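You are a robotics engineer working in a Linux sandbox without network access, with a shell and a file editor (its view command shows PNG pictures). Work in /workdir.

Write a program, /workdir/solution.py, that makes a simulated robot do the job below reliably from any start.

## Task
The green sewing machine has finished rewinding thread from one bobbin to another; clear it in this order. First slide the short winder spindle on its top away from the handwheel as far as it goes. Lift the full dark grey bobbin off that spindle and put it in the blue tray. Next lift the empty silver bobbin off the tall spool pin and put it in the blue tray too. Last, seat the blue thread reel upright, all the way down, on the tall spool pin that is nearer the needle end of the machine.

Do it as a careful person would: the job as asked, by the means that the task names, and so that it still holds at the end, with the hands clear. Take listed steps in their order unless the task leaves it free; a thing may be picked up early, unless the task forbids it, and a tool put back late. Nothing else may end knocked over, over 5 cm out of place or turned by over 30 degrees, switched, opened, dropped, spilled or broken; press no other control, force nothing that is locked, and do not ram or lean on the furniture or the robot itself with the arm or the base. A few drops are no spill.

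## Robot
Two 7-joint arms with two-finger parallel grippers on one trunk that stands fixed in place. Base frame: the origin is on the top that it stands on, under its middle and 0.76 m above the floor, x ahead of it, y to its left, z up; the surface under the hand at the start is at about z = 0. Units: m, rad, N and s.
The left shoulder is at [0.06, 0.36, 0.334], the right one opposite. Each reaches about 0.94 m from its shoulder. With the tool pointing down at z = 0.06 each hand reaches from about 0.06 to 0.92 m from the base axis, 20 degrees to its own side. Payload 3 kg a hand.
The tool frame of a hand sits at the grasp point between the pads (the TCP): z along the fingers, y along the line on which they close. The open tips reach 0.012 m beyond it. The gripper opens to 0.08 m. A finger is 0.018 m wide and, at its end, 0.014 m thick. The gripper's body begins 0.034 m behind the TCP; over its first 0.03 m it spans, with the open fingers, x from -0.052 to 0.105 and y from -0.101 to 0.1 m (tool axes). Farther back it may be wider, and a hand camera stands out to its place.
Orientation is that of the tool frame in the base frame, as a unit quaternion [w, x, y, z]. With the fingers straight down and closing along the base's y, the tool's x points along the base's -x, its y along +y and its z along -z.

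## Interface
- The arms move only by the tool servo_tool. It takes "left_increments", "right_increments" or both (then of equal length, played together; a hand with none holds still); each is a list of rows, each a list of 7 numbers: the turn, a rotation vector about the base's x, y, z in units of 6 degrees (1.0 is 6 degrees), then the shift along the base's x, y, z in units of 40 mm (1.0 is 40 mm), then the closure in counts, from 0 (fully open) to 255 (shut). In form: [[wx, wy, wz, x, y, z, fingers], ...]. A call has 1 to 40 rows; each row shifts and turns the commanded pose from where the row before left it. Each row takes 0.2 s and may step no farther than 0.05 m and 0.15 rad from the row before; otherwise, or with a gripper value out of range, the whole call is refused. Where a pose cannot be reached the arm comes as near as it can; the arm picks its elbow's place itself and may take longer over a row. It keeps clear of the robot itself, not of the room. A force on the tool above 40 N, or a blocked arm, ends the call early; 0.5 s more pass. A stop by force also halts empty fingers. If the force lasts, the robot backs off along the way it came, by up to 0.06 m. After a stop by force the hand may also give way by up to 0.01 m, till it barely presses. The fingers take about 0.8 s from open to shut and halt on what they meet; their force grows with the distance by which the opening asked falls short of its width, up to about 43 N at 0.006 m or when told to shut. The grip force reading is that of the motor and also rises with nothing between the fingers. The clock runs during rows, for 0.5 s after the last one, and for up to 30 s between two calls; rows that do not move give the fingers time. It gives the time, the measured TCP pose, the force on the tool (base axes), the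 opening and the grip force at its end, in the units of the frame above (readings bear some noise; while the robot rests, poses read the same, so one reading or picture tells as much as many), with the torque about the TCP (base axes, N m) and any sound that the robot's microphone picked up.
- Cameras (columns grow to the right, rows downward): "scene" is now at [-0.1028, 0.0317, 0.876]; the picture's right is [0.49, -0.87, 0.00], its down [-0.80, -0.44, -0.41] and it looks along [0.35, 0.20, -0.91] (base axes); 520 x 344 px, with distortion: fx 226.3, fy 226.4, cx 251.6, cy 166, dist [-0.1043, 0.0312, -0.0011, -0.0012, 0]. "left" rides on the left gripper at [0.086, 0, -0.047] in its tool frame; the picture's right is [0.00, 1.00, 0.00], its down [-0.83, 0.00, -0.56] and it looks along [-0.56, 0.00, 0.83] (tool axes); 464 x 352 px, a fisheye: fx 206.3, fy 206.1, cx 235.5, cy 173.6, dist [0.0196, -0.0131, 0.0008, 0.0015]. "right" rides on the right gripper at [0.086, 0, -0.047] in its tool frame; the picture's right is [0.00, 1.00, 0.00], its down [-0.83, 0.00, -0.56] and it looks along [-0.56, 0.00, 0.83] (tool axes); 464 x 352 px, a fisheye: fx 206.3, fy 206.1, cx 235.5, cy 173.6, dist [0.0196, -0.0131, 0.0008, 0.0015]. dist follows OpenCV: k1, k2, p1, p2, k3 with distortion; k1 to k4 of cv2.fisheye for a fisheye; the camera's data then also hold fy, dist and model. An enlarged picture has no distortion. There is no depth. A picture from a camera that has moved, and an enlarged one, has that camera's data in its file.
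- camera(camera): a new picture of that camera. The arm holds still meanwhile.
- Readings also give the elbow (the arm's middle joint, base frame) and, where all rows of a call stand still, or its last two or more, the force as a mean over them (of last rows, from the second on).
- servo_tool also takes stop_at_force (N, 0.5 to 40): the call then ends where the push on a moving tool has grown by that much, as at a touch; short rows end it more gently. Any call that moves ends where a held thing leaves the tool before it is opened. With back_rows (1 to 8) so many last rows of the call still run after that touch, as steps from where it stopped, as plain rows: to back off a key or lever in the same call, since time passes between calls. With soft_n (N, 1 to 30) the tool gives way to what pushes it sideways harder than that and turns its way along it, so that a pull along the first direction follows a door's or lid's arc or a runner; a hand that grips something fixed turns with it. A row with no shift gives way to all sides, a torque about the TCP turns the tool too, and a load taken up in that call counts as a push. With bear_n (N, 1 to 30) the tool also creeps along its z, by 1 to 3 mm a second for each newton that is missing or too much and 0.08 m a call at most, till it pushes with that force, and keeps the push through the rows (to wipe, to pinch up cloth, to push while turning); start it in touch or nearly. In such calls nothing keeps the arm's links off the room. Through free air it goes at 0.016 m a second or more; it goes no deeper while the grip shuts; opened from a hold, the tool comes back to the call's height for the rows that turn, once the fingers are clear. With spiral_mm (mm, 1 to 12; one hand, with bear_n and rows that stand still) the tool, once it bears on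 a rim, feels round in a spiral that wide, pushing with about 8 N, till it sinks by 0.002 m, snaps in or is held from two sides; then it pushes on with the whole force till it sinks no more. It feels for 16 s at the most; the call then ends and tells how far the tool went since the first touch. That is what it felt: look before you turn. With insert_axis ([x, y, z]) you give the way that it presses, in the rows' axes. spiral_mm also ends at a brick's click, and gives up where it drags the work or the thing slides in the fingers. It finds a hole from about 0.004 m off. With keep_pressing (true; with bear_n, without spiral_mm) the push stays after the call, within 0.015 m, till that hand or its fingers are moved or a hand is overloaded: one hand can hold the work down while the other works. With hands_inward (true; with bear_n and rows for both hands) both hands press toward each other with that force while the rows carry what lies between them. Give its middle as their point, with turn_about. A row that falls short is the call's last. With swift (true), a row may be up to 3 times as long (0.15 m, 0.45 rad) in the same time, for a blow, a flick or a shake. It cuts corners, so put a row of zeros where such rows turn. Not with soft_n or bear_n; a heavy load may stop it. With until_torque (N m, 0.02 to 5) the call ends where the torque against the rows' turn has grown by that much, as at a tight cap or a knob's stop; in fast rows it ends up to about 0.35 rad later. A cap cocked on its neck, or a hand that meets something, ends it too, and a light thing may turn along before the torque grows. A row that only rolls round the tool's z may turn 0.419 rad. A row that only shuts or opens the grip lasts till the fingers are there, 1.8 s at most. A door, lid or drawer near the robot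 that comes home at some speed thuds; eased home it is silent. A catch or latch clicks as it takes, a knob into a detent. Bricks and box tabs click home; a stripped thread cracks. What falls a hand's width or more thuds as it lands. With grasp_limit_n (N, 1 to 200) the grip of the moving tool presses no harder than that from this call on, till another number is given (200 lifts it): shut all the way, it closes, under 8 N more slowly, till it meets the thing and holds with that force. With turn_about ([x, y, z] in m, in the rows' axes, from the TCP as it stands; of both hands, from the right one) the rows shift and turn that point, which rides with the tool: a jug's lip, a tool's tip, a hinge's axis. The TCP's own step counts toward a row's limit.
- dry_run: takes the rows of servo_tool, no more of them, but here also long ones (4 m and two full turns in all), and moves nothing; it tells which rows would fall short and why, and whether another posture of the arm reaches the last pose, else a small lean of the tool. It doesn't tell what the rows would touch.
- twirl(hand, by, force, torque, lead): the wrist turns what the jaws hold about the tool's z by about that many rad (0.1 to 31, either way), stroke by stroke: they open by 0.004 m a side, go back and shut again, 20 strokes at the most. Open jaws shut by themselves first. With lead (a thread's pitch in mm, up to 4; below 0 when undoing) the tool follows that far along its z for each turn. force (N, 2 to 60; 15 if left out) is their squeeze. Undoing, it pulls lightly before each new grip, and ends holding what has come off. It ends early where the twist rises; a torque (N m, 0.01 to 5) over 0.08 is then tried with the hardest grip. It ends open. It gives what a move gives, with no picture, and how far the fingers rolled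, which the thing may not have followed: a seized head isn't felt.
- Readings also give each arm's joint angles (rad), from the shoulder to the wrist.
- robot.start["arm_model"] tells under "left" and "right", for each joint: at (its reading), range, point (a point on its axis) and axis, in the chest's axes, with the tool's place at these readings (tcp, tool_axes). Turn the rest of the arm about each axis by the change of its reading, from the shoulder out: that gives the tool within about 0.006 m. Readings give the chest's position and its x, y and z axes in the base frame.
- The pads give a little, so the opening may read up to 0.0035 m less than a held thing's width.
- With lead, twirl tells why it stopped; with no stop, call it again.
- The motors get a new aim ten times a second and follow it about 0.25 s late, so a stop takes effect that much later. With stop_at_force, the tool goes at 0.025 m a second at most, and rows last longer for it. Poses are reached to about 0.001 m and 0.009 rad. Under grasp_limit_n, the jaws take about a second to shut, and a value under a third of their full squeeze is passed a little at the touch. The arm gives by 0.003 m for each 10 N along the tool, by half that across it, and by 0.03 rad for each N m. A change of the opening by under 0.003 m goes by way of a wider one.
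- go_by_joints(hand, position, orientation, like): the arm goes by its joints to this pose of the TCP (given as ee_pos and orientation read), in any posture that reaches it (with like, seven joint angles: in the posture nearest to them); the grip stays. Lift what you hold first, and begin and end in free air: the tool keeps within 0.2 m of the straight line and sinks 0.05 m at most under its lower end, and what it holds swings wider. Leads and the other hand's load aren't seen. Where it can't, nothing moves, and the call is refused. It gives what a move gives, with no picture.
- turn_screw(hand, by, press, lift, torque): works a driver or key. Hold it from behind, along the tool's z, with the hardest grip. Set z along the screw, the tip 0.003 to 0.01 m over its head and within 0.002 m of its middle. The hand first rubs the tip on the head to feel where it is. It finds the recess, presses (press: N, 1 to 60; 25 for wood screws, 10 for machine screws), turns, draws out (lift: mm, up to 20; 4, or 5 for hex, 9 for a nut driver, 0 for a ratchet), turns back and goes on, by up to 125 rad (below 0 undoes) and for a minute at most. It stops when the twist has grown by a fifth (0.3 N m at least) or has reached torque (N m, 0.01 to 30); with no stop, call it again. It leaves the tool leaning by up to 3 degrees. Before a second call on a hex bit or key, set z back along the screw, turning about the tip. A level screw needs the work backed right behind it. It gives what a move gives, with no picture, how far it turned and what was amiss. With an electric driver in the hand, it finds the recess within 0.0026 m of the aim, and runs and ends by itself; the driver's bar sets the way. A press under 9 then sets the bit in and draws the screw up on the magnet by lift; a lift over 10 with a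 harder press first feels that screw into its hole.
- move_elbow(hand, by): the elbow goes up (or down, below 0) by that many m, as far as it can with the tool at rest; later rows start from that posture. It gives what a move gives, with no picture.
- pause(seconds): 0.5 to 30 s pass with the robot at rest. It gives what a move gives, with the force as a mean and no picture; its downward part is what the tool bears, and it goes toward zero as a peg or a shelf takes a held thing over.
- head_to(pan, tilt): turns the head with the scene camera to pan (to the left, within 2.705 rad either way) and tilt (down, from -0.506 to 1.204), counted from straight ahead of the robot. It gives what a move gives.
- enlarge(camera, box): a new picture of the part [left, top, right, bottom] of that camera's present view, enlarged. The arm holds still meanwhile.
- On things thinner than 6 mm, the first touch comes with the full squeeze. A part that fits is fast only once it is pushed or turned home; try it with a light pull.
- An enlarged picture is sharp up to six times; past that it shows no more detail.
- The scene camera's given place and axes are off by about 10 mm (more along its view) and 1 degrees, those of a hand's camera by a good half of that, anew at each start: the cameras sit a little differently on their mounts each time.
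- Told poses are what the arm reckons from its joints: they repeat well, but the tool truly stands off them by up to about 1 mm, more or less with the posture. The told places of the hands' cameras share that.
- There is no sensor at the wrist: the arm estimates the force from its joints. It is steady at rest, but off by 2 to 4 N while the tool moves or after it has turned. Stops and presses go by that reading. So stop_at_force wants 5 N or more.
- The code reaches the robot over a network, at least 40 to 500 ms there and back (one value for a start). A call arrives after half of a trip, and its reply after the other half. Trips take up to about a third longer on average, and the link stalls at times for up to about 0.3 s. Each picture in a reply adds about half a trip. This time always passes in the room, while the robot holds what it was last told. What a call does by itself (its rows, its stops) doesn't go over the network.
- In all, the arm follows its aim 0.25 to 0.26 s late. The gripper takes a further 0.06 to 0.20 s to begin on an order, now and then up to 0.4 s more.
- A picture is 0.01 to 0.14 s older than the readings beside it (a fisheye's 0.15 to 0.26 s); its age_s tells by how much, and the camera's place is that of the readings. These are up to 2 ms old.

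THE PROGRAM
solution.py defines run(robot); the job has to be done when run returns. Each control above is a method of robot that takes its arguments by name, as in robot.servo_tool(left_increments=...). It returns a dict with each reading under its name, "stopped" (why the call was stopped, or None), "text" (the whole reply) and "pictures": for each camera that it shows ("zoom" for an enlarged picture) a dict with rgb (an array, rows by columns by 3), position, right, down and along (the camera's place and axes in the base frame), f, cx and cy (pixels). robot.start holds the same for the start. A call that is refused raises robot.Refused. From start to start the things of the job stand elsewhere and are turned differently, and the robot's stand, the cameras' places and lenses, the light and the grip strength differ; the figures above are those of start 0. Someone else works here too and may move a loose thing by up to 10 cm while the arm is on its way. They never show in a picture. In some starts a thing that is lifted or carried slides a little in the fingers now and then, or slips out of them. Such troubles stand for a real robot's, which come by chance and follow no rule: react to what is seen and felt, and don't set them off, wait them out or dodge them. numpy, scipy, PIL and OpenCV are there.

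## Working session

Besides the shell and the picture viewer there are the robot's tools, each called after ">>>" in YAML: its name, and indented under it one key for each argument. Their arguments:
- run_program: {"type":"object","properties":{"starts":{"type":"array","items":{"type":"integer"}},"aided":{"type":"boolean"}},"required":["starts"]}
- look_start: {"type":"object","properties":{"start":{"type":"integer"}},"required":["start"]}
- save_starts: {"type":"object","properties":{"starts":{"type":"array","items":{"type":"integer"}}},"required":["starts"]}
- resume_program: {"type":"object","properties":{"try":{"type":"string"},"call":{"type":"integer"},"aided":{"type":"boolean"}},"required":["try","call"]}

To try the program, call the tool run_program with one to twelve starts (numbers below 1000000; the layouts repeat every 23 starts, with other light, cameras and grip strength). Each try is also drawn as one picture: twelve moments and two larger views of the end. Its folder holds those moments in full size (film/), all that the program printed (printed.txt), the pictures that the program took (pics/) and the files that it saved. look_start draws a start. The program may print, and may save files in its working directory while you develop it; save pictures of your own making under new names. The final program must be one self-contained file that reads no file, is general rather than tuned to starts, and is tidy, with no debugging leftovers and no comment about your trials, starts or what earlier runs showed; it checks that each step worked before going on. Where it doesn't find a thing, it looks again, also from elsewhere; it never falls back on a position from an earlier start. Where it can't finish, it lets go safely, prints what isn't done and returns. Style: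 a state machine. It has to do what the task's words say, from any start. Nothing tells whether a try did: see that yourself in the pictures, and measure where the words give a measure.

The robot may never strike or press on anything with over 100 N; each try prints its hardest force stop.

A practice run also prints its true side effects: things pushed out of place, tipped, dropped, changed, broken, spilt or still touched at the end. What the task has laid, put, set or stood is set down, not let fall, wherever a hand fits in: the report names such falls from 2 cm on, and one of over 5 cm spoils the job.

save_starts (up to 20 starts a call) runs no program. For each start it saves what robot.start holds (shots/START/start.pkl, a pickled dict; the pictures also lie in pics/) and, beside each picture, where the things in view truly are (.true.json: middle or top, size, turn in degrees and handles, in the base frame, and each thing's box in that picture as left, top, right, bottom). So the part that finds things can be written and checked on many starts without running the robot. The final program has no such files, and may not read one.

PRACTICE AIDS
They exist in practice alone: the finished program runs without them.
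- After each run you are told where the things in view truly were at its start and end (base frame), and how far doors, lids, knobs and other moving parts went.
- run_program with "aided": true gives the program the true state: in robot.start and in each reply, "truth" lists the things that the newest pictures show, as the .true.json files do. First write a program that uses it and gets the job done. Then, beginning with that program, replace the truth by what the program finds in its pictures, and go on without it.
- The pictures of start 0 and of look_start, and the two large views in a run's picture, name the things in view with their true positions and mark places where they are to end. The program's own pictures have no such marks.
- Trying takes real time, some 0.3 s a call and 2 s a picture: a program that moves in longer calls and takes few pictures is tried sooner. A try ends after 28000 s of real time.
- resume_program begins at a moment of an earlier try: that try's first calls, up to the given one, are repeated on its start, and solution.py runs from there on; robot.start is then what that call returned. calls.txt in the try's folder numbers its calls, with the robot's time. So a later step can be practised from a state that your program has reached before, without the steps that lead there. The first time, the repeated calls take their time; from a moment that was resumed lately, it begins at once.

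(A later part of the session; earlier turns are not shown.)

```bash
cd /workdir && cat src/e_job.py
```

```text
# ---------------------------------------------------------------- the job

WINDER, FULL_BOBBIN, EMPTY_BOBBIN, REEL = "winder spindle", "full bobbin", "empty bobbin", "thread reel"
STEPS = {WINDER: "slide the winder spindle to its stop", FULL_BOBBIN: "put the full bobbin in the tray",
         EMPTY_BOBBIN: "put the empty bobbin in the tray", REEL: "seat the thread reel on its spool pin"}
# Where a bobbin's foot is in the machine's frame (the winder's halfway along its slot), and the yaw to grip it with.
BOBBIN_SEATS = {FULL_BOBBIN: (WINDER_ENGAGED + (0.0, WINDER_TRAVEL / 2, WINDER_SEAT_Z), -90),
                EMPTY_BOBBIN: (NEEDLE_PIN + SEAT_Z * UP, 0)}

HOME = {"left": np.array([-1.45, 0.2, 1.15, 1.6, -0.2, 1.6, 0.0]),
        "right": np.array([0.0, -0.3, 0.0, 1.8, 0.0, 1.6, 0.0])}
TABLE_MIDDLE, TABLE_RADIUS = np.array([0.17, 0.07, 0.0]), 0.32
VANTAGES = [(0.24, 0.12, 0.42), (0.42, 0.0, 0.42), (0.22, 0.45, 0.45)]
ALL_YAWS = np.arange(-180, 180, 10)
OVERHEAD_LEAN = 34
BOBBIN_LEAN = 40
BOBBIN_GRIP_Z = 0.017
BOBBIN_OPENING = 0.04
BOBBIN_LIFT = 0.08
BOBBIN_AREA_MM2 = 320
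REEL_GRIP_Z = 0.044
REEL_OPENING = 0.046
SEATING_LEANS = (15, 25, 35, 45)
FETCHING_LEANS = (-15, 0, 15, 30, 45, 60, 70)
LYING_LEAN = -20
LEAST_ROOM = 0.003
MOST_SETBACKS = 16


def tray_spots(tray, contents, load):
    """Ways to set a bobbin down in the tray (see choices), and a bonus for each. The fingers keep clear of the walls
    and of the contents, and places near an end are preferred, to leave room for more."""
    rim = [(BOBBIN_RADIUS * np.cos(angle), BOBBIN_RADIUS * np.sin(angle)) for angle in np.arange(0, 6.28, 0.5)]
    fingers = [(x, side * y) for side in (-1, 1) for x in (-0.014, -0.004, 0.007) for y in (0.012, 0.02, 0.028)]
    footprint = np.array(rim + fingers + [(0.013, side * y) for side in (-1, 1) for y in (0.02, 0.031)])
    spots = np.array([(x, y) for x in np.arange(-0.02, 0.021, 0.002) for y in np.arange(-0.04, 0.041, 0.002)])
    taken = cKDTree(np.vstack([contents, (1.0, 1.0)]))
    options = []
    for yaw in ALL_YAWS:
        points = spots[:, None] + footprint @ Frame(0, 0, yaw).axes[:2, :2].T
        clearance = np.minimum((TRAY_FLOOR_HALF - np.abs(points)).min(axis=-1), taken.query(points)[0] - 0.002).min(axis=1)
        clearance = np.where(taken.query(spots)[0] > BOBBIN_RADIUS, clearance, -0.02)
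        bonus = 3 * np.minimum(clearance, 0.004) + 0.06 * np.abs(spots[:, 1])
        best = bonus.argmax()
        options.append((*tray.outward((*spots[best], TRAY_FLOOR_Z + load.depth)), tray.yaw + yaw, load.lean, bonus[best]))
    options = np.array(options)
    options = options[options[:, 5] > options[:, 5].max() - 0.012]
    return options[:, :5], options[:, 5]


class Job:
    """The state machine. A state is a method that returns the next state, or raises Setback."""

    def __init__(self, robot):
        self.link = Link(robot)
        self.left, self.right = Arm(self.link, "left"), Arm(self.link, "right")
        self.scene = Camera(self.link, "scene")
        self.machine = self.tray = self.tray_stock = self.reel = self.last_lifted = None
        self.to_do, self.skipped = list(STEPS), []

    def run(self):
        state, setbacks = self.survey, 0
        while state:
            try:
                state = state()
            except Setback as setback:
                print(f"{state.__name__}: {setback}")
                setbacks += 1
                state = (self.regroup if setbacks <= MOST_SETBACKS else
                         self.give_up if setbacks <= MOST_SETBACKS + 3 else None)
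        for step in self.skipped + self.to_do:
            print(f"not done: {STEPS[step]}")

    @property
    def carrier(self):
        return next((arm for arm in (self.left, self.right) if arm.load), None)

    def other(self, arm):
        return self.right if arm is self.left else self.left

    def next_step(self):
        arm = self.carrier
        if arm and arm.load.name != REEL:
            return self.stow_bobbin
        if arm:
            return self.seat_reel if arm is self.left and arm.load.lean in SEATING_LEANS else self.move_reel
        if not self.to_do:
            return self.withdraw
        return {WINDER: self.slide_winder, REEL: self.take_reel}.get(self.to_do[0], self.take_bobbin)

    def step_done(self):
        print(f"done: {STEPS[self.to_do.pop(0)]}")
        return self.next_step

    # ------------------------------------------------------------ getting about

    def planner(self, arm, riding=np.empty((0, 4)), mind_reel=True):
        """A planner for what is known now. `riding` are balls that stand for the fingers and their load."""
        other = self.other(arm)
        centres, radii = other.chain.balls(other.joints[None], np.vstack([HAND_BALLS, finger_balls(0.08)]))
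        return Planner(arm.chain, riding, other.chain, (centres[0], radii), self.machine, self.tray,
                       self.reel if mind_reel else None)

    def go_to_posture(self, arm, goal):
        """Rises into roomy space, and goes by the joints to the goal or above it. Tells whether a way was found."""
        planner = self.planner(arm, arm.riding)
        (rise, start), (_, above) = planner.way_up(arm.joints), planner.way_up(goal)
        if min(np.abs(arm.joints - posture).max() for posture in (goal, above)) < 0.08:
            return True
        path = planner.path(start, above)
        if path and rise:
            arm.glide(arm.position + rise * UP, arm.axes)
        for _ in range(25):
            if path and not planner.free(arm.joints, path[0], planner.margin(arm.joints, above) - 0.005):
                path = planner.path(arm.joints, above)
            if not path:
                break
            if arm.travel(path[0]):
                path.pop(0)
                if not path:
                    return True
        return False

    def go_home(self, *arms):
        for arm in arms:
            if not self.go_to_posture(arm, HOME[arm.side]):
                raise Setback(f"no clear way home for the {arm.side} arm")

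    def approach(self, arm, reaches, tries=4):
        """Brings the hand above the place of the first of the reaches that proves workable; gives it, or None."""
        tried = []
        for reach in reaches:
            if len(tried) == tries:
                break
            if reach.room < LEAST_ROOM or any(np.abs(reach.entry - other).max() < 0.5 for other in tried):
                continue
            tried.append(reach.entry)
            if self.go_to_posture(arm, reach.entry) and arm.can_shift(reach.place - arm.position):
                arm.glide(reach.place + reach.rise * UP, reach.axes)
                return reach
        return None

    def must_approach(self, arm, reaches):
        reach = self.approach(arm, reaches)
        if not reach:
            raise Setback(f"no clear way to the place for the {arm.side} arm")
        return reach

    def approach_with_either(self, reaches_of):
        """Approaches with the arm whose reaches have more room, or else with the other. Gives the arm and its reach."""
        plans = [(arm, reaches_of(arm)) for arm in (self.left, self.right)]
        for arm, reaches in sorted(plans, key=lambda plan: -plan[1][0].room if plan[1] else 0.0):
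            self.go_home(self.other(arm))
            if reach := self.approach(arm, reaches, 3):
                self.calibrate(arm)
                return arm, reach
        raise Setback(f"no clear way to the {self.to_do[0]}")

    def over_machine(self, place, yaw, lean, rise):
        """Brings the left hand `rise` above a place given in the machine's frame."""
        options = choices(self.machine.outward(place), [self.machine.yaw + yaw], [lean])
        return self.must_approach(self.left, self.planner(self.left).reaches(self.left.joints, options, rise))

    def hover(self, arm, options):
        """Brings the hand to one of the options, to look from there."""
        return self.approach(arm, self.planner(arm, arm.riding).reaches(arm.joints, options, 0.0))

    def get_clear(self):
        """Lets go of whatever isn't being carried, and raises the hands that are low."""
        for arm in (self.left, self.right):
            for _ in range(2):
                if arm.closure == 255 and not arm.load:
                    arm.open(min(arm.opening + 0.01, 0.08))
                rise = min(0.08, 0.42 - arm.position[2])
                if rise < 0.01 or not arm.can_shift(rise * UP) or not arm.shift(rise * UP, 0.005, stop_at_force=15):
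                    break
                arm.load = None

    def regroup(self):
        self.get_clear()
        return self.survey

    def withdraw(self):
        self.go_home(self.right, self.left)

    def give_up(self):
        self.get_clear()
        if self.carrier:
            self.put_on_table(self.carrier, self.free_spots(self.carrier.load))
        return self.withdraw

    # ------------------------------------------------------------ looking

    def calibrate(self, arm):
        """Finds how the hand's camera really sits, from a picture of the fingers."""
        camera = arm.camera
        for opening in (0.03, 0.04, 0.02):
            if not camera.calibrated:
                arm.open(opening)
                error = mount_error(camera.close_up(arm.position, opening / 2 + 0.03), arm.position, arm.axes, arm.opening)
                if error is not None:
                    camera.error, camera.calibrated = error, True
        if not camera.calibrated:
            raise Setback(f"the {arm.side} camera can't make out the fingers")

    def table_views(self):
        """Cameras with their pictures of the table: the head's first, then the left hand's from several places."""
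        yield self.scene, self.scene.zoom(TABLE_MIDDLE, TABLE_RADIUS)
        yield self.scene, self.scene.wide()
        for place in VANTAGES:
            if self.hover(self.left, choices(place, np.arange(-120, 31, 30), [OVERHEAD_LEAN])):
                yield self.left.camera, self.left.camera.wide()

    def spot_reel(self, camera, picture, middle, radius):
        """Looks closely at each place of the picture that may be the reel. Reels behind the machine don't count."""
        for place in reel_candidates(picture, middle, radius):
            if self.machine.inward(place)[0] < 0.1 or self.machine.inward(place)[1] < 0.0:
                reel = find_reel(camera.zoom(place + 0.01 * UP, 0.055), place, 0.02)
                if reel:
                    return reel
        return None

    def look_for_machine(self):
        arm = self.left
        self.link.call("head_to", pan=0.3, tilt=1.2)
        for camera in (self.scene, arm.camera, self.right.camera):
            middle = find_machine(camera.wide())
            if middle is not None:
                break
        else:
            raise Setback("the machine is not to be seen")
        yaw = 0.0
        for height in (0.46, 0.44, 0.5):
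            place = Frame(*middle[:2], yaw).outward((0.045, 0.0, height))
            if not self.hover(arm, choices(place, [yaw], [OVERHEAD_LEAN])):
                continue
            self.calibrate(arm)
            machine = find_deck(arm.camera.wide(), middle)
            if machine:
                self.machine, middle, yaw = machine, machine.outward(DECK_MIDDLE), machine.yaw
                if abs(machine.inward(arm.camera.place()[0])[0] - DECK_MIDDLE[0]) < 0.02:
                    return
        raise Setback("the machine's top is not made out")

    def survey(self):
        """Finds the machine, the tray and the reel, or sees that they are still in their places."""
        self.go_home(self.right, self.left)
        self.look_for_machine()
        if self.to_do == [REEL] and not self.carrier and self.reel_height() is not None:
            return self.press_reel_home
        self.go_home(self.left)
        for camera, picture in self.table_views():
            tray = find_tray(picture, TABLE_MIDDLE, 0.45)
            if tray:
                self.tray = tray
                if not (self.carrier and self.carrier.load.name == REEL):
                    self.reel = self.spot_reel(camera, picture, TABLE_MIDDLE, TABLE_RADIUS) or self.reel
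                if self.tray_stock is None:
                    self.look_into_tray(self.left)
                return self.next_step
        raise Setback("the tray is not to be seen")

    # ------------------------------------------------------------ the bobbins

    def grip_bobbin(self, arm, reach, foot, radius):
        """From above the reach's place, looks for the bobbin and grips it. Gives its foot, or None if it isn't there."""
        def look_from(offset, radius):
            arm.glide(foot + BOBBIN_GRIP_Z * UP + offset, reach.axes)
            return find_bobbin(arm.camera.zoom(foot + BOBBIN_HEIGHT * UP, radius + 0.022), foot, radius)

        arm.open(BOBBIN_OPENING)
        looks = (look_from((aside, aside, reach.rise), radius) for aside in (0.0, 0.025, -0.025))
        foot = next((seen for seen in looks if seen is not None), None)
        if foot is None:
            return None
        arm.glide(foot + (BOBBIN_GRIP_Z + reach.rise) * UP, reach.axes)
        closer = look_from(0.02 * UP, 0.006)
        foot = foot if closer is None else closer
        arm.glide(foot + (BOBBIN_GRIP_Z + 0.02) * UP, reach.axes)
        arm.move(foot + BOBBIN_GRIP_Z * UP, reach.axes, 0.005, stop_at_force=10)
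        if arm.position[2] > foot[2] + BOBBIN_GRIP_Z + 0.005:
            raise Setback("the fingers met something above the bobbin")
        if arm.grip(BOBBIN_RADIUS):
            return foot
        self.get_clear()
        return None

    def grip_seated_bobbin(self, name):
        seat, yaw = BOBBIN_SEATS[name]
        reach = self.over_machine(seat + BOBBIN_GRIP_Z * UP, yaw, BOBBIN_LEAN, BOBBIN_LIFT)
        return self.grip_bobbin(self.left, reach, self.machine.outward(seat), 0.012)

    def slide_winder(self):
        """Slides the spindle by the bobbin on it till it stops, and sees that it is at the end of its slot."""
        arm, away = self.left, self.machine.axes[:, 1]
        foot = self.grip_seated_bobbin(FULL_BOBBIN)
        if foot is None:
            raise Setback("no bobbin is seen on the winder")
        for force in (7, 10, 14):
            start = arm.position
            stopped = arm.shift((WINDER_TRAVEL + 0.008) * away, 0.0015, stop_at_force=force)
            foot = foot + at_height(arm.position - start, 0.0)
            picture = arm.camera.close_up((self.machine.outward(WHEEL_PIN + SEAT_Z * UP) + foot) / 2, 0.045)
            bobbin, felt = find_bobbin(picture, foot, 0.005), find_felt(picture, self.machine.outward(WHEEL_PIN))
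            if bobbin is None or felt is None:
                bobbin, felt = foot, self.machine.outward(WHEEL_PIN)
            if stopped and (bobbin - felt) @ away + (WHEEL_PIN - WINDER_ENGAGED)[1] > WINDER_TRAVEL - 0.002:
                self.step_done()
                return self.lift_bobbin
        raise Setback("the winder spindle is short of its stop")

    def take_bobbin(self):
        name = self.to_do[0]
        if self.grip_seated_bobbin(name) is not None:
            return self.lift_bobbin
        if name == self.last_lifted:
            return self.retrieve_bobbin
        raise Setback(f"the {name} is not found on its seat")

    def lift_bobbin(self):
        self.last_lifted = self.to_do[0]
        self.left.lift(Load(self.to_do[0], BOBBIN_RADIUS, BOBBIN_LEAN, BOBBIN_GRIP_Z), BOBBIN_LIFT)
        return self.stow_bobbin

    def spot_bobbin(self, camera, picture, middle, radius):
        """Looks closely at each place of the picture that may be a bobbin, but for the tray and later steps' seats."""
        later = [BOBBIN_SEATS[name][0] for name in self.to_do[1:] if name in BOBBIN_SEATS]
        for place in bobbin_candidates(picture, middle, radius):
            if (box_distance(self.tray.inward(place), np.r_[-TRAY_HALF, 0], np.r_[TRAY_HALF, TRAY_RIM_Z]) > 0
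                    and all(np.linalg.norm(self.machine.inward(place) - seat) > BOBBIN_RADIUS for seat in later)):
                close = camera.zoom(place + BOBBIN_HEIGHT * UP, 0.03)
                foot = find_bobbin(close, place, 0.006)
                if foot is not None and shows_windows(close, foot):
                    return foot
        return None

    def bobbin_views(self):
        """Where a dropped bobbin may lie, as arguments of spot_bobbin: on the pin's tip, on the deck, on the table."""
        self.look_for_machine()
        picture = self.left.camera.wide()
        yield self.left.camera, picture, self.machine.outward(NEEDLE_PIN + (PIN_TOP_Z - 0.003) * UP), 0.008
        yield self.left.camera, picture, self.machine.outward(DECK_MIDDLE), 0.2
        self.go_home(self.left)
        for camera, picture in self.table_views():
            yield camera, picture, TABLE_MIDDLE, TABLE_RADIUS + 0.1

    def retrieve_bobbin(self):
        """Picks up a bobbin that is no longer on its seat. One that is nowhere to be seen is given up."""
        name = self.to_do[0]
        if self.tray_has_gained(self.left):
            return self.step_done()
        foot = next((foot for view in self.bobbin_views() if (foot := self.spot_bobbin(*view)) is not None), None)
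        if foot is None:
            print(f"the {name} is not to be seen")
            self.skipped.append(self.to_do.pop(0))
            return self.next_step
        options = choices(foot + BOBBIN_GRIP_Z * UP, ALL_YAWS, (BOBBIN_LEAN / 2, BOBBIN_LEAN))
        arm, reach = self.approach_with_either(
            lambda arm: self.planner(arm, finger_balls(BOBBIN_OPENING, 0.02)).reaches(arm.joints, options, BOBBIN_LIFT))
        if self.grip_bobbin(arm, reach, foot, 0.025) is None:
            raise Setback(f"the {name} is no longer where it was")
        arm.lift(Load(name, BOBBIN_RADIUS, reach.lean, BOBBIN_GRIP_Z), BOBBIN_LIFT)
        return self.stow_bobbin

    def look_into_tray(self, arm):
        """Finds the tray anew from above, with the hand beside the line of sight, and notes what lies in it."""
        for _ in range(3):
            was = self.tray
            options = [(*Frame(was.x, was.y, yaw).outward((0.055, 0.0, 0.15)), yaw, BOBBIN_LEAN)
                       for yaw in was.yaw + np.array([-110, -90, -70, 70, 90, 110])]
            if not self.hover(arm, np.array(options)):
                raise Setback("no clear way to above the tray")
            picture = arm.camera.wide()
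            tray = find_tray(picture, (was.x, was.y), 0.25)
            if not tray:
                break
            self.tray, shift = tray, np.array([tray.x - was.x, tray.y - was.y, 0.0])
            if not self.scene.calibrated and np.linalg.norm(shift) < 0.035:
                self.scene.error[3:], self.scene.calibrated = self.scene.place()[1] @ shift, True
                self.reel = self.reel and Reel(self.reel.middle + shift, self.reel.axis)
            if np.linalg.norm(shift) < 0.02:
                self.tray_stock = tray_contents(arm.camera.zoom(tray.outward(0.01 * UP), 0.075), tray)
                return picture
        raise Setback("the tray is not where it was")

    def tray_has_gained(self, arm):
        """Whether there is a bobbin more in the tray than at the last look."""
        before = self.tray_stock
        self.look_into_tray(arm)
        return len(self.tray_stock) > len(before) + BOBBIN_AREA_MM2 / 3

    def stow_bobbin(self):
        arm = self.carrier
        for _ in range(4):
            picture = self.look_into_tray(arm)
            self.reel = find_reel(picture, self.tray.outward(np.zeros(3)), 0.16) or self.reel
            options, bonus = tray_spots(self.tray, self.tray_stock, arm.load)
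            reach = self.must_approach(arm, self.planner(arm).reaches(arm.joints, options, 0.04, bonus))
            tray = find_tray(arm.camera.wide(), reach.place, 0.1, self.tray)
            if tray and np.linalg.norm(tray.inward(reach.place) - self.tray.inward(reach.place)) < 0.004:
                break
        else:
            raise Setback("the tray does not stay in its place")
        arm.set_down(reach, 0.026)
        if not self.tray_has_gained(arm):
            raise Setback(f"the {self.to_do[0]} is not seen in the tray")
        self.go_home(self.right)
        return self.step_done()

    # ------------------------------------------------------------ the reel

    def reel_reaches(self, arm, leans):
        """Ways to grip the reel near one end. The end of a lying reel that points along the yaw will be its foot."""
        reel = self.reel
        if reel.upright:
            options, fingers = choices(at_height(reel.middle, REEL_GRIP_Z), ALL_YAWS, leans), finger_balls(REEL_OPENING)
        else:
            options = np.array([(*self.reel_grip_place(yaw), yaw, LYING_LEAN) for axis in (reel.axis, -reel.axis)
                                for yaw in [np.degrees(np.arctan2(axis[1], axis[0]))]])
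            fingers = finger_balls(REEL_OPENING, 0.015)
        return self.planner(arm, fingers, mind_reel=False).reaches(arm.joints, options, 0.065, yaw_play=5 * reel.upright)

    def reel_grip_place(self, yaw):
        if self.reel.upright:
            return at_height(self.reel.middle, REEL_GRIP_Z)
        return Frame(*self.reel.middle[:2], yaw).outward((REEL_HEIGHT / 2 - REEL_GRIP_Z, 0.0, REEL_RADIUS + 0.004))

    def approach_reel(self):
        """Prefers a grip with which the left hand can seat the reel at once, unless that is cramped."""
        reaches = self.reel_reaches(self.left, SEATING_LEANS)
        if reaches and reaches[0].room > 0.014:
            self.go_home(self.right)
            if reach := self.approach(self.left, reaches, 2):
                return self.left, reach
        return self.approach_with_either(lambda arm: self.reel_reaches(arm, FETCHING_LEANS))

    def take_reel(self):
        self.go_home(self.right, self.left)
        self.reel = next(filter(None, (self.spot_reel(camera, picture, TABLE_MIDDLE, TABLE_RADIUS + 0.1)
                                       for camera, picture in self.table_views())), None)
        if not self.reel:
            raise Setback("the reel is not to be seen")
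        for _ in range(4):
            arm, reach = self.approach_reel()
            arm.open(REEL_OPENING)
            was = self.reel
            self.reel = (find_reel(arm.camera.zoom(was.middle + 0.01 * UP, 0.065), was.middle, 0.03)
                         or self.spot_reel(arm.camera, arm.camera.wide(), was.middle, 0.15))
            if not self.reel:
                raise Setback("the reel is no longer where it was")
            if np.linalg.norm(self.reel.middle - was.middle) < 0.008 and abs(self.reel.axis @ was.axis) > 0.99:
                break
        else:
            raise Setback("the reel does not stay in its place")
        arm.glide(self.reel_grip_place(reach.yaw) + 0.035 * UP, reach.axes)
        was = self.reel
        self.reel = find_reel(arm.camera.zoom(was.middle + 0.01 * UP, 0.05), was.middle, 0.008)
        if not self.reel:
            raise Setback("the reel is no longer where it was")
        arm.glide(self.reel_grip_place(reach.yaw) + 0.035 * UP, reach.axes)
        if arm.move(self.reel_grip_place(reach.yaw), reach.axes, 0.005, stop_at_force=8):
            raise Setback("the fingers met something above the reel")
        if not arm.grip(REEL_RADIUS):
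            raise Setback("the fingers have not closed on the reel")
        lean, self.reel = reach.lean + 90 * (not was.upright), None
        arm.lift(Load(REEL, REEL_RADIUS, lean, REEL_GRIP_Z), 0.065)
        return self.next_step

    def free_spots(self, load):
        """TCP places in front of the robot at which a load can be stood on the table."""
        spots = np.array([(x, y, load.depth) for x in np.arange(0.12, 0.35, 0.02) for y in np.arange(-0.02, 0.25, 0.02)])
        free = box_distance(self.tray.inward(spots)[:, :2], -TRAY_HALF, TRAY_HALF) > 0.04
        free &= box_distance(self.machine.inward(spots), *MACHINE_BOXES[0]) > 0.04
        if self.reel:
            free &= np.linalg.norm((spots - self.reel.middle)[:, :2], axis=1) > 0.07
        return spots[free]

    def put_on_table(self, arm, spots):
        opening = arm.opening + 0.02
        planner = self.planner(arm, finger_balls(opening, 0.015))
        reach = self.must_approach(arm, planner.reaches(arm.joints, choices(spots, ALL_YAWS, [arm.load.lean]), 0.06))
        arm.set_down(reach, opening)
        return reach

    def move_reel(self):
        """Stands the reel where the left hand can take it with a grip that is fit for seating it."""
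        arm = self.carrier
        left = Planner(self.left.chain, finger_balls(REEL_OPENING), self.right.chain, (np.ones((1, 3)), np.zeros(1)),
                       self.machine, self.tray, None)
        options = choices(self.free_spots(arm.load), np.arange(-130, 1, 10), SEATING_LEANS)
        good = left.reaches(HOME["left"], options, 0.065)
        if not good:
            raise Setback("no place is free to stand the reel")
        reach = self.put_on_table(arm, np.unique([r.place for r in good if r.room > min(good[0].room, ROOMY) - 0.003], axis=0))
        self.reel = Reel(at_height(reach.place, REEL_HEIGHT / 2), UP)
        return self.take_reel

    def seat_reel(self):
        """Sees the reel's foot and the pin in one pose, brings the one over the other and feels the reel down."""
        arm, load, back = self.left, self.left.load, self.machine.axes[:, 0]
        reach = self.over_machine(NEEDLE_PIN + (SEAT_Z + load.depth) * UP, 0, load.lean, 0.09)
        pin = self.machine.outward(NEEDLE_PIN)
        for offset in (0.035, 0.05):
            arm.glide(at_height(pin, PIN_TOP_Z + load.depth + 0.02) + offset * back, reach.axes)
            felt = find_felt(arm.camera.close_up(at_height(pin, SEAT_Z), 0.03), pin)
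            reel = find_held_reel(arm.camera.close_up(arm.position - 0.012 * UP, 0.042),
                                  arm.position + (REEL_HEIGHT - load.depth) * UP)
            if reel and felt is not None:
                break
        else:
            raise Setback("the reel and the pin are not both made out")
        foot = (reel.foot - arm.position) @ arm.axes
        axes = Rotation.from_rotvec(np.cross(reel.axis, UP)).as_matrix() @ arm.axes

        def foot_z():
            return (arm.position + arm.axes @ foot)[2]

        for height in (0.012, 0.005, 0.004):
            arm.glide(at_height(felt, PIN_TOP_Z + height) - axes @ foot, axes)
        if arm.shift(-0.014 * UP, 0.001, stop_at_force=6):
            arm.servo([np.zeros(6)] * 3, bear_n=6, spiral_mm=4, insert_axis=[0, 0, -1])
        if foot_z() > PIN_TOP_Z - 0.005:
            raise Setback("the pin has not found the reel's hole")
        for _ in range(3):
            if foot_z() > SEAT_Z + 0.002:
                arm.shift((SEAT_Z - 0.006 - foot_z()) * UP, 0.003, stop_at_force=8)
        arm.open(REEL_OPENING)
        arm.shift(0.08 * UP, 0.01)
        return self.press_reel_home

    def reel_height(self):
        pin = self.machine.outward(NEEDLE_PIN)
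        return reel_height_on_pin(self.left.camera.zoom(at_height(pin, SEAT_Z + REEL_HEIGHT), 0.04), pin)

    def press_reel_home(self):
        """Sees whether the reel is all the way down on the pin, and pushes it down if it is not."""
        arm = self.left
        arm.open(REEL_OPENING)
        for _ in range(3):
            reach = self.over_machine(NEEDLE_PIN + (SEAT_Z + REEL_GRIP_Z) * UP, 0, OVERHEAD_LEAN, 0.09)
            height = self.reel_height()
            if height is None:
                raise Setback("the reel is not seen on the pin")
            if height < 0.003:
                return self.step_done()
            if arm.move(reach.place + height * UP, reach.axes, 0.005, stop_at_force=10) or not arm.grip(REEL_RADIUS):
                break
            arm.shift(-(height + 0.005) * UP, 0.002, stop_at_force=12)
            arm.open(REEL_OPENING)
            arm.shift(0.08 * UP, 0.01)
        raise Setback("the reel is not all the way down")


def run(robot):
    Job(robot).run()
```

```bash
cd /workdir && cat src/d1_fit.py src/d2_see.py
```

```text
# ---------------------------------------------------------------- fitting outlines to pictures

# An outline is an array with a row for each of its points: the point, the direction in which the outline runs there,
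# the step in tones (see Picture.tones) expected from its right to its left as the camera sees it, and 1 if the point
# should be in view. With a step of zeros any edge will do.
ANY_EDGE = np.zeros(3)
BRIGHTER, GREENER, BLUER = np.eye(3)
TONE_WEIGHTS = np.array([1.0, 1.5, 1.5], np.float32)
FAINTEST_EDGE = 0.06


def ring(centre, radius, step=ANY_EDGE, count=48, axes=np.eye(3), arc=(0.0, 360.0)):
    """A circle round the third of the axes; seen from that side, its inside is on the left."""
    angles = np.radians(arc[0] + (np.arange(count) + 0.5) / count * (arc[1] - arc[0]))
    across, along = np.c_[np.cos(angles), np.sin(angles)], np.c_[-np.sin(angles), np.cos(angles)]
    return np.c_[centre + radius * across @ axes[:, :2].T, along @ axes[:, :2].T, np.tile([*step, 1], (count, 1))]


def line(start, end, step=ANY_EDGE, count=12):
    span = np.subtract(end, start)
    return np.c_[start + np.outer((np.arange(count) + 0.5) / count, span), np.tile([*unit(span), *step, 1], (count, 1))]


def rectangle(half, z, step):
    """The sides of a level rectangle without its corners; seen from above, its inside is on the left."""
    corners = np.c_[np.array([(-1, -1), (1, -1), (1, 1), (-1, 1)]) * half, np.full(4, z)]
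    return np.vstack([line(0.9 * a + 0.1 * b, 0.1 * a + 0.9 * b, step, 22)
                      for a, b in zip(corners, np.roll(corners, -1, axis=0))])


def placed(outline, origin, axes=np.eye(3)):
    return np.c_[outline[:, :3] @ axes.T + origin, outline[:, 3:6] @ axes.T, outline[:, 6:]]


def sample(image, pixels):
    flat = np.resize(pixels, (-(-pixels.size // 2048), 1024, 2)).astype(np.float32)
    values = cv2.remap(image, flat, None, cv2.INTER_LINEAR, borderMode=cv2.BORDER_REPLICATE)
    return values.reshape(-1, 3)[:pixels.size // 2].reshape(*pixels.shape[:-1], 3)


def traced(picture, outline, shifts=0.0):
    """The pixels of an outline, the normals toward its left, and which of its points are in view."""
    points = outline[:, :3] + shifts
    pixels = picture.pixels(points)
    along = unit(picture.pixels(points + 1e-4 * outline[:, 3:6]) - pixels + 1e-12)
    return pixels, along[..., ::-1] * (1, -1), picture.shows(points) & (outline[:, 9] > 0)


def edge_strength(tones, pixels, normals, steps, gap):
    """How strong an edge of the expected kind runs through each pixel; one that runs across counts against it."""
    def change(way):
        return (sample(tones, pixels + gap * way) - sample(tones, pixels - gap * way)) * TONE_WEIGHTS

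    over, along = change(normals), change(normals[..., ::-1] * (1, -1))
    strength = np.where(steps.any(axis=-1), (over * steps).sum(axis=-1), np.linalg.norm(over, axis=-1))
    return np.maximum(strength - 0.7 * np.linalg.norm(along, axis=-1), 0.0)


def likely_shifts(picture, outline, radius, count=3, plane=np.eye(3)[:2]):
    """Shifts of the outline within a plane, up to `radius`, at which the picture has edges like it; best first."""
    outline = outline[outline[:, 9] > 0]
    outline = outline[::1 + len(outline) // (130 if radius < 0.1 else 36)]
    middle = outline[:, :3].mean(axis=0)
    scale = max(np.linalg.norm(picture.pixels(middle + 0.001 * way) - picture.pixels(middle)) for way in plane) / 0.001
    blur = max(1.0, scale * min(radius / 28, np.ptp(outline[:, :3], axis=0).max() / 16))
    tones = cv2.GaussianBlur(picture.tones, (0, 0), 0.7 * blur)
    ticks = np.arange(-radius, radius, 1.2 * blur / scale)
    shifts = np.stack(np.meshgrid(ticks, ticks), axis=-1) @ plane
    score = np.zeros(shifts.shape[:2], np.float32)
    for row in range(len(ticks)):
        pixels, normals, shown = traced(picture, outline, shifts[row, :, None])
        strength = edge_strength(tones, pixels, normals, outline[:, 6:9], blur)
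        score[row] = (shown * strength / (strength + 2 * FAINTEST_EDGE)).mean(axis=-1)
    peaks = score == cv2.dilate(score, np.ones((5, 5)))
    return shifts[peaks][np.argsort(-score[peaks])[:count]]


def edges_near(picture, outline, span):
    """Which points of the outline have an edge within `span` pixels; where that edge is; and the normals there."""
    pixels, normals, shown = traced(picture, outline)
    offsets = np.arange(-span - 1, span + 1.01, 0.25)
    strength = edge_strength(picture.tones, pixels[:, None] + offsets[:, None] * normals[:, None],
                             np.repeat(normals[:, None], len(offsets), axis=1), outline[:, None, 6:9], 1.2)
    crests = (strength > FAINTEST_EDGE) & (strength >= cv2.dilate(strength, np.ones((1, 7))))
    crests &= (np.abs(offsets) <= span) & shown[:, None]
    appeal = crests * np.sqrt(strength) * np.exp(-0.5 * (offsets / span) ** 2)
    return crests.any(axis=1), pixels + offsets[appeal.argmax(axis=1), None] * normals, normals


def share_seen(picture, outline):
    """The share of the outline in view that has an edge under it. At least half of the outline counts as in view."""
    in_view = max(traced(picture, outline)[2].sum(), outline[:, 9].sum() / 2, 1)
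    return edges_near(picture, outline, 1.5)[0].sum() / in_view


def fit(picture, shape, guesses, play, spans=(6, 4, 2.5, 2)):
    """Adjusts the numbers from which `shape` makes an outline, each by about its `play`, till the outline lies on
    edges of the picture. Gives the numbers that come of the best guess, and the share of the outline seen there."""
    best = np.asarray(guesses[0], float), 0.0
    for guess in guesses:
        numbers = guess = np.asarray(guess, float)
        for span in spans:
            seen, targets, normals = edges_near(picture, shape(numbers), span)

            def misfit(trial):
                gaps = ((picture.pixels(shape(trial)[:, :3]) - targets) * normals).sum(axis=1)[seen]
                return np.r_[np.sign(gaps) * np.sqrt(np.log1p((4 * gaps / span) ** 2)), (trial - guess) / play]

            numbers = least_squares(misfit, numbers, x_scale=np.array(play), max_nfev=12).x
        best = max(best, (numbers, share_seen(picture, shape(numbers))), key=lambda result: result[1])
    return best


def locate(picture, outline, place, radius, rise_play=1e-5, count=3):
    """Finds an outline that keeps its turn, within `radius` of a place. Gives where, and the share seen."""
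    guesses = place + likely_shifts(picture, placed(outline, place), radius, count)
    return fit(picture, lambda origin: placed(outline, origin), guesses, (0.003, 0.003, rise_play))


def patches(picture, colour, middle, radius, pitch):
    """The patches of a colour on the level plane round `middle`, the largest first, as arrays of places."""
    ticks = np.arange(-radius, radius, pitch)
    points = middle + np.stack(np.meshgrid(ticks, ticks), axis=-1) @ np.eye(3)[:2]
    mask = colour(*np.moveaxis(sample(picture.tones, picture.pixels(points)), -1, 0)) & picture.shows(points)
    _, labels, stats, _ = cv2.connectedComponentsWithStats(
        cv2.morphologyEx(mask.astype(np.uint8), cv2.MORPH_OPEN, np.ones((3, 3))))
    return [points[labels == label] for label in 1 + np.argsort(-stats[1:, cv2.CC_STAT_AREA])[:6]]


def bounding_frame(patch):
    """The frame in the middle of the least rectangle round a patch, with its y along the longer side."""
    middle, size, angle = cv2.minAreaRect(patch[:, :2].astype(np.float32))
    return Frame(*middle, (angle + 90 * (size[0] > size[1]) + 90) % 180 - 90)


def fit_frame(picture, outline, frames, radius, size_play=1e-5):
    """Fits a thing that stands level, beginning within `radius` of each of the frames. `outline` gives its outline
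    for an eye's place, both in the thing's own frame."""
    def shape(numbers):
        frame = Frame(*numbers[:3])
        return placed(outline(frame.inward(picture.position)), at_height(numbers, 0.0), numbers[3] * frame.axes)

    starts = [np.array([frame.x, frame.y, frame.yaw, 1.0]) for frame in frames]
    guesses = [start + (*shift, 0.0) for start in starts for shift in likely_shifts(picture, shape(start), radius, 2)]
    numbers, seen = fit(picture, shape, guesses, (0.01, 0.01, 5.0, size_play), (12, 6, 4, 2.5, 2))
    return Frame(*numbers[:3]), seen


# ---------------------------------------------------------------- what the things look like

# Edges of a finger that face the hand's camera: both ends (tool x, distance from the pad's face, tool z; in mm),
# and whether it is brighter on their left.
FINGER_EDGES = [((9, 9.2, 9.3), (9, 9.2, -4.5), 1), ((9, 14.2, 9), (9, 14.2, -4.5), 0),
                ((9, 1, 9.9), (9, 13.5, 9.9), 0), ((9, 0.5, -5.5), (9, 6.5, -5.5), 1),
                ((9, 16.4, -6.3), (9, 23.6, -19.3), 0), ((9, 8.5, -6.8), (9, 16.9, -20.5), 0),
                ((7, 8.1, -5.5), (-7, 8.1, -5.5), 1), ((-8.5, 0.5, -5.5), (-8.5, 6.5, -5.5), 0)]
FELT = ring(np.zeros(3), SEAT_RADIUS, -GREENER, 32)
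DECK_MIDDLE = np.array([-0.024, -0.013, DECK_Z])
DECK_EDGES = [((-0.0668, 0.16), (-0.0668, -0.19), 30), ((-0.06, -0.196), (0.012, -0.196), 8),
              ((0.019, -0.19), (0.019, 0.1), 26), ((0.008, 0.17), (-0.06, 0.17), 8)]
DECK = np.vstack([line((*start, 0.276), (*end, 0.276), GREENER, count) for start, end, count in DECK_EDGES]
                 + [placed(FELT, pin + SEAT_Z * UP) for pin in (WHEEL_PIN, NEEDLE_PIN)])
TRAY_RIM = rectangle(TRAY_HALF, TRAY_RIM_Z - 0.001, unit(GREENER + BLUER))
TRAY_FOOT = rectangle(TRAY_HALF - 0.003, 0.001, unit(GREENER + BLUER))
# The upper flange of a bobbin that lies flat: one of its six windows, and the whole of it.
BOBBIN_WINDOW = placed(np.vstack([ring(np.zeros(3), 0.0084, count=4, arc=(-20, 20)),
                                  ring(np.zeros(3), 0.0053, count=2, arc=(-14, 14)),
                                  line((0.0055, 0.0019, 0), (0.0074, 0.003, 0), count=2),
                                  line((0.0055, -0.0019, 0), (0.0074, -0.003, 0), count=2)]), BOBBIN_HEIGHT * UP)
BOBBIN_FLANGE = np.vstack([ring(BOBBIN_HEIGHT * UP, BOBBIN_RADIUS)]
                          + [placed(BOBBIN_WINDOW, np.zeros(3), Frame(0, 0, yaw).axes) for yaw in range(0, 360, 60)])


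def machine_green(bright, green, blue):
    return (green > 0.14) & (blue < -0.06) & (blue > -0.5)


def tray_blue(bright, green, blue):
    return (green > 0.08) & (green + blue > 0.24) & (blue > 0.05)


def thread_blue(bright, green, blue):
    return (blue > 0.2) & (blue > 0.75 * green) & (green > 0.05)


def mount_error(picture, position, axes, opening):
    """How a hand's camera sits off its told place (see Camera), from the fingers in its picture; None if unclear."""
    edges = [line(*(np.array(ends) / 1000 + (0, opening / 2, 0)) * (1, side, 1), side * step * BRIGHTER)
             for side in (1, -1) for *ends, step in FINGER_EDGES]
    fingers = placed(np.vstack(edges), position - picture.position, axes)

    def shape(error):
        turn = picture.axes.T @ Rotation.from_rotvec(error[:3]).as_matrix() @ picture.axes
        return placed(placed(fingers, -error[3:] @ picture.axes), picture.position, turn)

    starts = [np.r_[0, 0, 0, 0, 0, depth] for depth in np.arange(-0.015, 0.016, 0.006)]
    guesses = [start - np.r_[0, 0, 0, picture.axes @ shift] for start in starts
               for shift in likely_shifts(picture, shape(start), 0.018, 1, picture.axes[:2])]
    error, seen = fit(picture, shape, guesses, (0.002, 0.002, 0.01, 0.005, 0.005, 0.005))
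    return error if seen > 0.55 else None


def find_machine(picture):
    """Roughly the middle of the machine: that of the largest green patch."""
    found = patches(picture, machine_green, np.array([0.4, 0.0, 0.23]), 0.9, 0.006)
    return found[0].mean(axis=0) if found and len(found[0]) > 400 else None


def find_deck(picture, middle):
    """The machine's frame, from a picture taken above it. The spool pins tell its two ends apart."""
    found = patches(picture, machine_green, at_height(middle, DECK_Z), 0.35, 0.003)
    if not found:
        return None
    box = bounding_frame(found[0])
    turned = [Frame(box.x, box.y, yaw) for yaw in (box.yaw, box.yaw + 180)]
    frame, seen = fit_frame(picture, lambda eye: DECK, [Frame(*f.outward(-DECK_MIDDLE)[:2], f.yaw) for f in turned], 0.04)
    return frame if seen > 0.5 else None


def tray_outline(eye):
    """On each side the rim or the foot, whichever the eye sees farther out."""
    rim_cast = eye + (TRAY_RIM[:, :3] - eye) * (eye[2] / (eye[2] - TRAY_RIM[:, 2:3]))
    outward = np.cross(TRAY_RIM[:, 3:6], UP)
    return np.where(((rim_cast - TRAY_FOOT[:, :3]) * outward).sum(axis=1, keepdims=True) > 0, TRAY_RIM, TRAY_FOOT)


def find_tray(picture, middle, radius, expected=None):
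    """The tray's frame. Of a tray that is where it was expected, less has to be in view."""
    if expected:
        frame, seen = fit_frame(picture, tray_outline, [expected], 0.012, 0.01)
        if seen > 0.4:
            return frame
    for patch in patches(picture, tray_blue, at_height(middle, TRAY_RIM_Z), radius, 0.002)[:3]:
        box = bounding_frame(patch)
        frame, seen = fit_frame(picture, tray_outline, [box, Frame(box.x, box.y, box.yaw % 180 - 90)], 0.04, 0.015)
        if seen > 0.6:
            return frame
    return None


def tray_contents(picture, tray):
    """Places in the tray's frame, 1 mm apart, at which something covers its blue floor."""
    ticks = [np.arange(0.003 - half, half - 0.002, 0.001) for half in TRAY_FLOOR_HALF]
    places = np.stack([*np.meshgrid(*ticks), np.full((len(ticks[1]), len(ticks[0])), 0.012)], axis=-1)
    blueness = sample(picture.tones, picture.pixels(tray.outward(places)))[..., 1:].sum(axis=-1)
    covered = (blueness < 0.5 * np.percentile(blueness, 60)).astype(np.uint8)
    for operation in (cv2.MORPH_CLOSE, cv2.MORPH_OPEN):
        covered = cv2.morphologyEx(covered, operation, np.ones((5, 5)))
    return places[covered > 0][:, :2]


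def bobbin_candidates(picture, foot, radius):
    """Places within `radius` of a place, and on its level, at which something round and grey may be a bobbin."""
    rim = ring(foot + BOBBIN_HEIGHT * UP, BOBBIN_RADIUS, unit(BLUER - GREENER), 24)
    return foot + likely_shifts(picture, rim, radius, 20)


def find_bobbin(picture, foot, radius):
    """The foot of what looks most like a bobbin lying flat within `radius` of a place."""
    def shape(numbers):
        return placed(BOBBIN_FLANGE, at_height(numbers, foot[2]), Frame(*numbers).axes)

    guesses = [np.r_[(foot + shift)[:2], yaw] for yaw in range(0, 60, 15)
               for shift in likely_shifts(picture, shape(np.r_[foot[:2], yaw]), radius, 2)]
    numbers, seen = fit(picture, shape, guesses, (0.002, 0.002, 8.0), (4, 2.5, 2))
    return at_height(numbers, foot[2]) if seen > 0.38 else None


def shows_windows(picture, foot):
    """Tells a bobbin from other round things: the tones round its flange rise and fall six times."""
    circles = [ring(foot + BOBBIN_HEIGHT * UP, radius, count=72)[:, :3] for radius in (0.006, 0.0068, 0.0076)]
    tones = sample(picture.tones, picture.pixels(circles)).mean(axis=0) * TONE_WEIGHTS
    power = (np.abs(np.fft.rfft(tones, axis=0)) ** 2).sum(axis=1)
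    return power[6] > 0.45 * power[3:].sum()


def find_felt(picture, place):
    """The middle of the felt disc round a spool pin that stands near the given place."""
    middle, seen = locate(picture, FELT, at_height(place, SEAT_Z), 0.012)
    return middle if seen > 0.55 else None


def tilted(tilt):
    return Rotation.from_rotvec([*tilt, 0.0]).apply(UP)


def reel_outline(top, axis, eye):
    """A reel as it is seen from the side of its top. Its first 72 points are those of the top flange and the hole."""
    view = eye - top
    aside = view - (view @ axis) * axis + 1e-9
    axes = np.c_[unit(aside), np.cross(axis, unit(aside)), axis]
    foot = top - REEL_HEIGHT * axis
    near = [ring(top, REEL_RADIUS, count=24, axes=axes, arc=(90, 270)),
            ring(top - REEL_FLANGE * axis, REEL_RADIUS, count=24, axes=axes, arc=(-90, 90)),
            ring(top, REEL_HOLE_RADIUS, -BRIGHTER, 24, axes)]
    far = np.vstack([ring(foot, REEL_RADIUS, count=20, axes=axes, arc=(-80, 80)),
                     ring(foot + REEL_FLANGE * axis, REEL_THREAD_RADIUS, -BRIGHTER, 20, axes, (-70, 70))])
    toward = eye - far[:, :3]
    crossing = far[:, :3] + toward * ((top - REEL_FLANGE * axis - far[:, :3]) @ axis / (toward @ axis))[:, None]
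    far[:, 9] = np.linalg.norm(crossing - top + REEL_FLANGE * axis, axis=1) > REEL_RADIUS + 0.0005
    return np.vstack([*near, far])


def lying_reel_outline(middle, yaw, eye):
    """A reel that lies along the given direction: both sides of its thread, and where that meets the flanges."""
    axis = Frame(0, 0, yaw).axes[:, 0]
    toward = unit(eye - middle - ((eye - middle) @ axis) * axis)
    axes = np.c_[toward, np.cross(axis, toward), axis]
    end, side = (REEL_HEIGHT / 2 - REEL_FLANGE) * axis, REEL_THREAD_RADIUS * axes[:, 1]
    return np.vstack([part for sign in (1, -1) for part in (
        line(middle + sign * (side + 0.8 * end), middle + sign * (side - 0.8 * end), -BLUER, 16),
        ring(middle + sign * end, REEL_RADIUS - 0.0006, -sign * BRIGHTER, 16, axes, (-65, 65)))])


def reel_candidates(picture, middle, radius):
    """Places within `radius` at which the reel may be: round white tops, and patches of its thread's blue."""
    top = np.vstack([ring(at_height(middle, REEL_HEIGHT), REEL_RADIUS, BLUER, 24),
                     ring(at_height(middle, REEL_HEIGHT), REEL_HOLE_RADIUS, -BRIGHTER, 8)])
    tops = list(at_height(middle, REEL_HEIGHT / 2) + likely_shifts(picture, top, radius, 4))
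    blues = [patch.mean(axis=0) for patch in patches(picture, thread_blue, at_height(middle, REEL_RADIUS), radius, 0.002)
             if 40 < len(patch) < 700]
    return tops[:1] + blues[:3] + tops[1:]


def find_reel(picture, middle, radius):
    """The reel, standing or lying within `radius` of a place."""
    def standing(place):
        return reel_outline(at_height(place, REEL_HEIGHT), UP, picture.position)

    def lying(numbers):
        return lying_reel_outline(at_height(numbers, REEL_RADIUS), numbers[2], picture.position)

    guesses = (middle + likely_shifts(picture, standing(middle)[:72], radius))[:, :2]
    place, _ = fit(picture, standing, guesses, (0.003, 0.003))
    if share_seen(picture, standing(place)[:48]) > 0.6 and share_seen(picture, standing(place)[48:72]) > 0.5:
        return Reel(at_height(place, REEL_HEIGHT / 2), UP)
    for patch in patches(picture, thread_blue, at_height(middle, REEL_RADIUS), radius + 0.03, 0.001)[:2]:
        box = bounding_frame(patch)
        guesses = [np.r_[box.x, box.y, box.yaw + 90] + shift for shift in
                   likely_shifts(picture, lying([box.x, box.y, box.yaw + 90]), 0.015)]
        numbers, seen = fit(picture, lying, guesses, (0.004, 0.004, 10.0), (12, 6, 4, 2.5))
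        if seen > 0.65:
            return Reel(at_height(numbers, REEL_RADIUS), Frame(*numbers).axes[:, 0])
    return None


def find_held_reel(picture, top):
    """A reel that is about upright, with its top near the given place. Its tilt shows where its foot is in view."""
    def shape(numbers):
        return reel_outline(numbers[:3], tilted(numbers[3:]), picture.position)

    def end(top):
        return shape(np.r_[top, 0, 0])[:72]

    starts = top + np.outer((-0.012, -0.008, -0.004, 0.0, 0.004), UP)
    top, seen = fit(picture, end, [start + likely_shifts(picture, end(start), 0.012, 1)[0] for start in starts],
                    [0.004] * 3)
    if seen < 0.5:
        return None
    guesses = [np.r_[top, 0, 0]] + [np.r_[top, tilt * picture.axes[0, :2]] for tilt in np.arange(-0.3, 0.31, 0.04)]
    guesses.sort(key=lambda guess: -edges_near(picture, shape(guess)[72:], 4)[0].sum())
    numbers, seen = fit(picture, shape, guesses[:3], (0.002, 0.002, 0.002, 0.04, 0.04))
    axis = tilted(numbers[3:])
    return Reel(numbers[:3] - REEL_HEIGHT / 2 * axis, axis) if seen > 0.6 else None


def reel_height_on_pin(picture, pin):
    """How far above its seat a reel is on the spool pin with this foot; None if no reel is seen on it."""
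    rim = ring(np.zeros(3), REEL_RADIUS)
    fits = [locate(picture, rim, at_height(pin, SEAT_Z + REEL_HEIGHT + rise), 0.006, 0.01, 2)
            for rise in (0.0, 0.012, 0.024, 0.036, 0.048)]
    top, seen = max((result for result in fits if np.linalg.norm((result[0] - pin)[:2]) < 0.006),
                    key=lambda result: result[1], default=(None, 0.0))
    return top[2] - SEAT_Z - REEL_HEIGHT if seen > 0.7 else None
```

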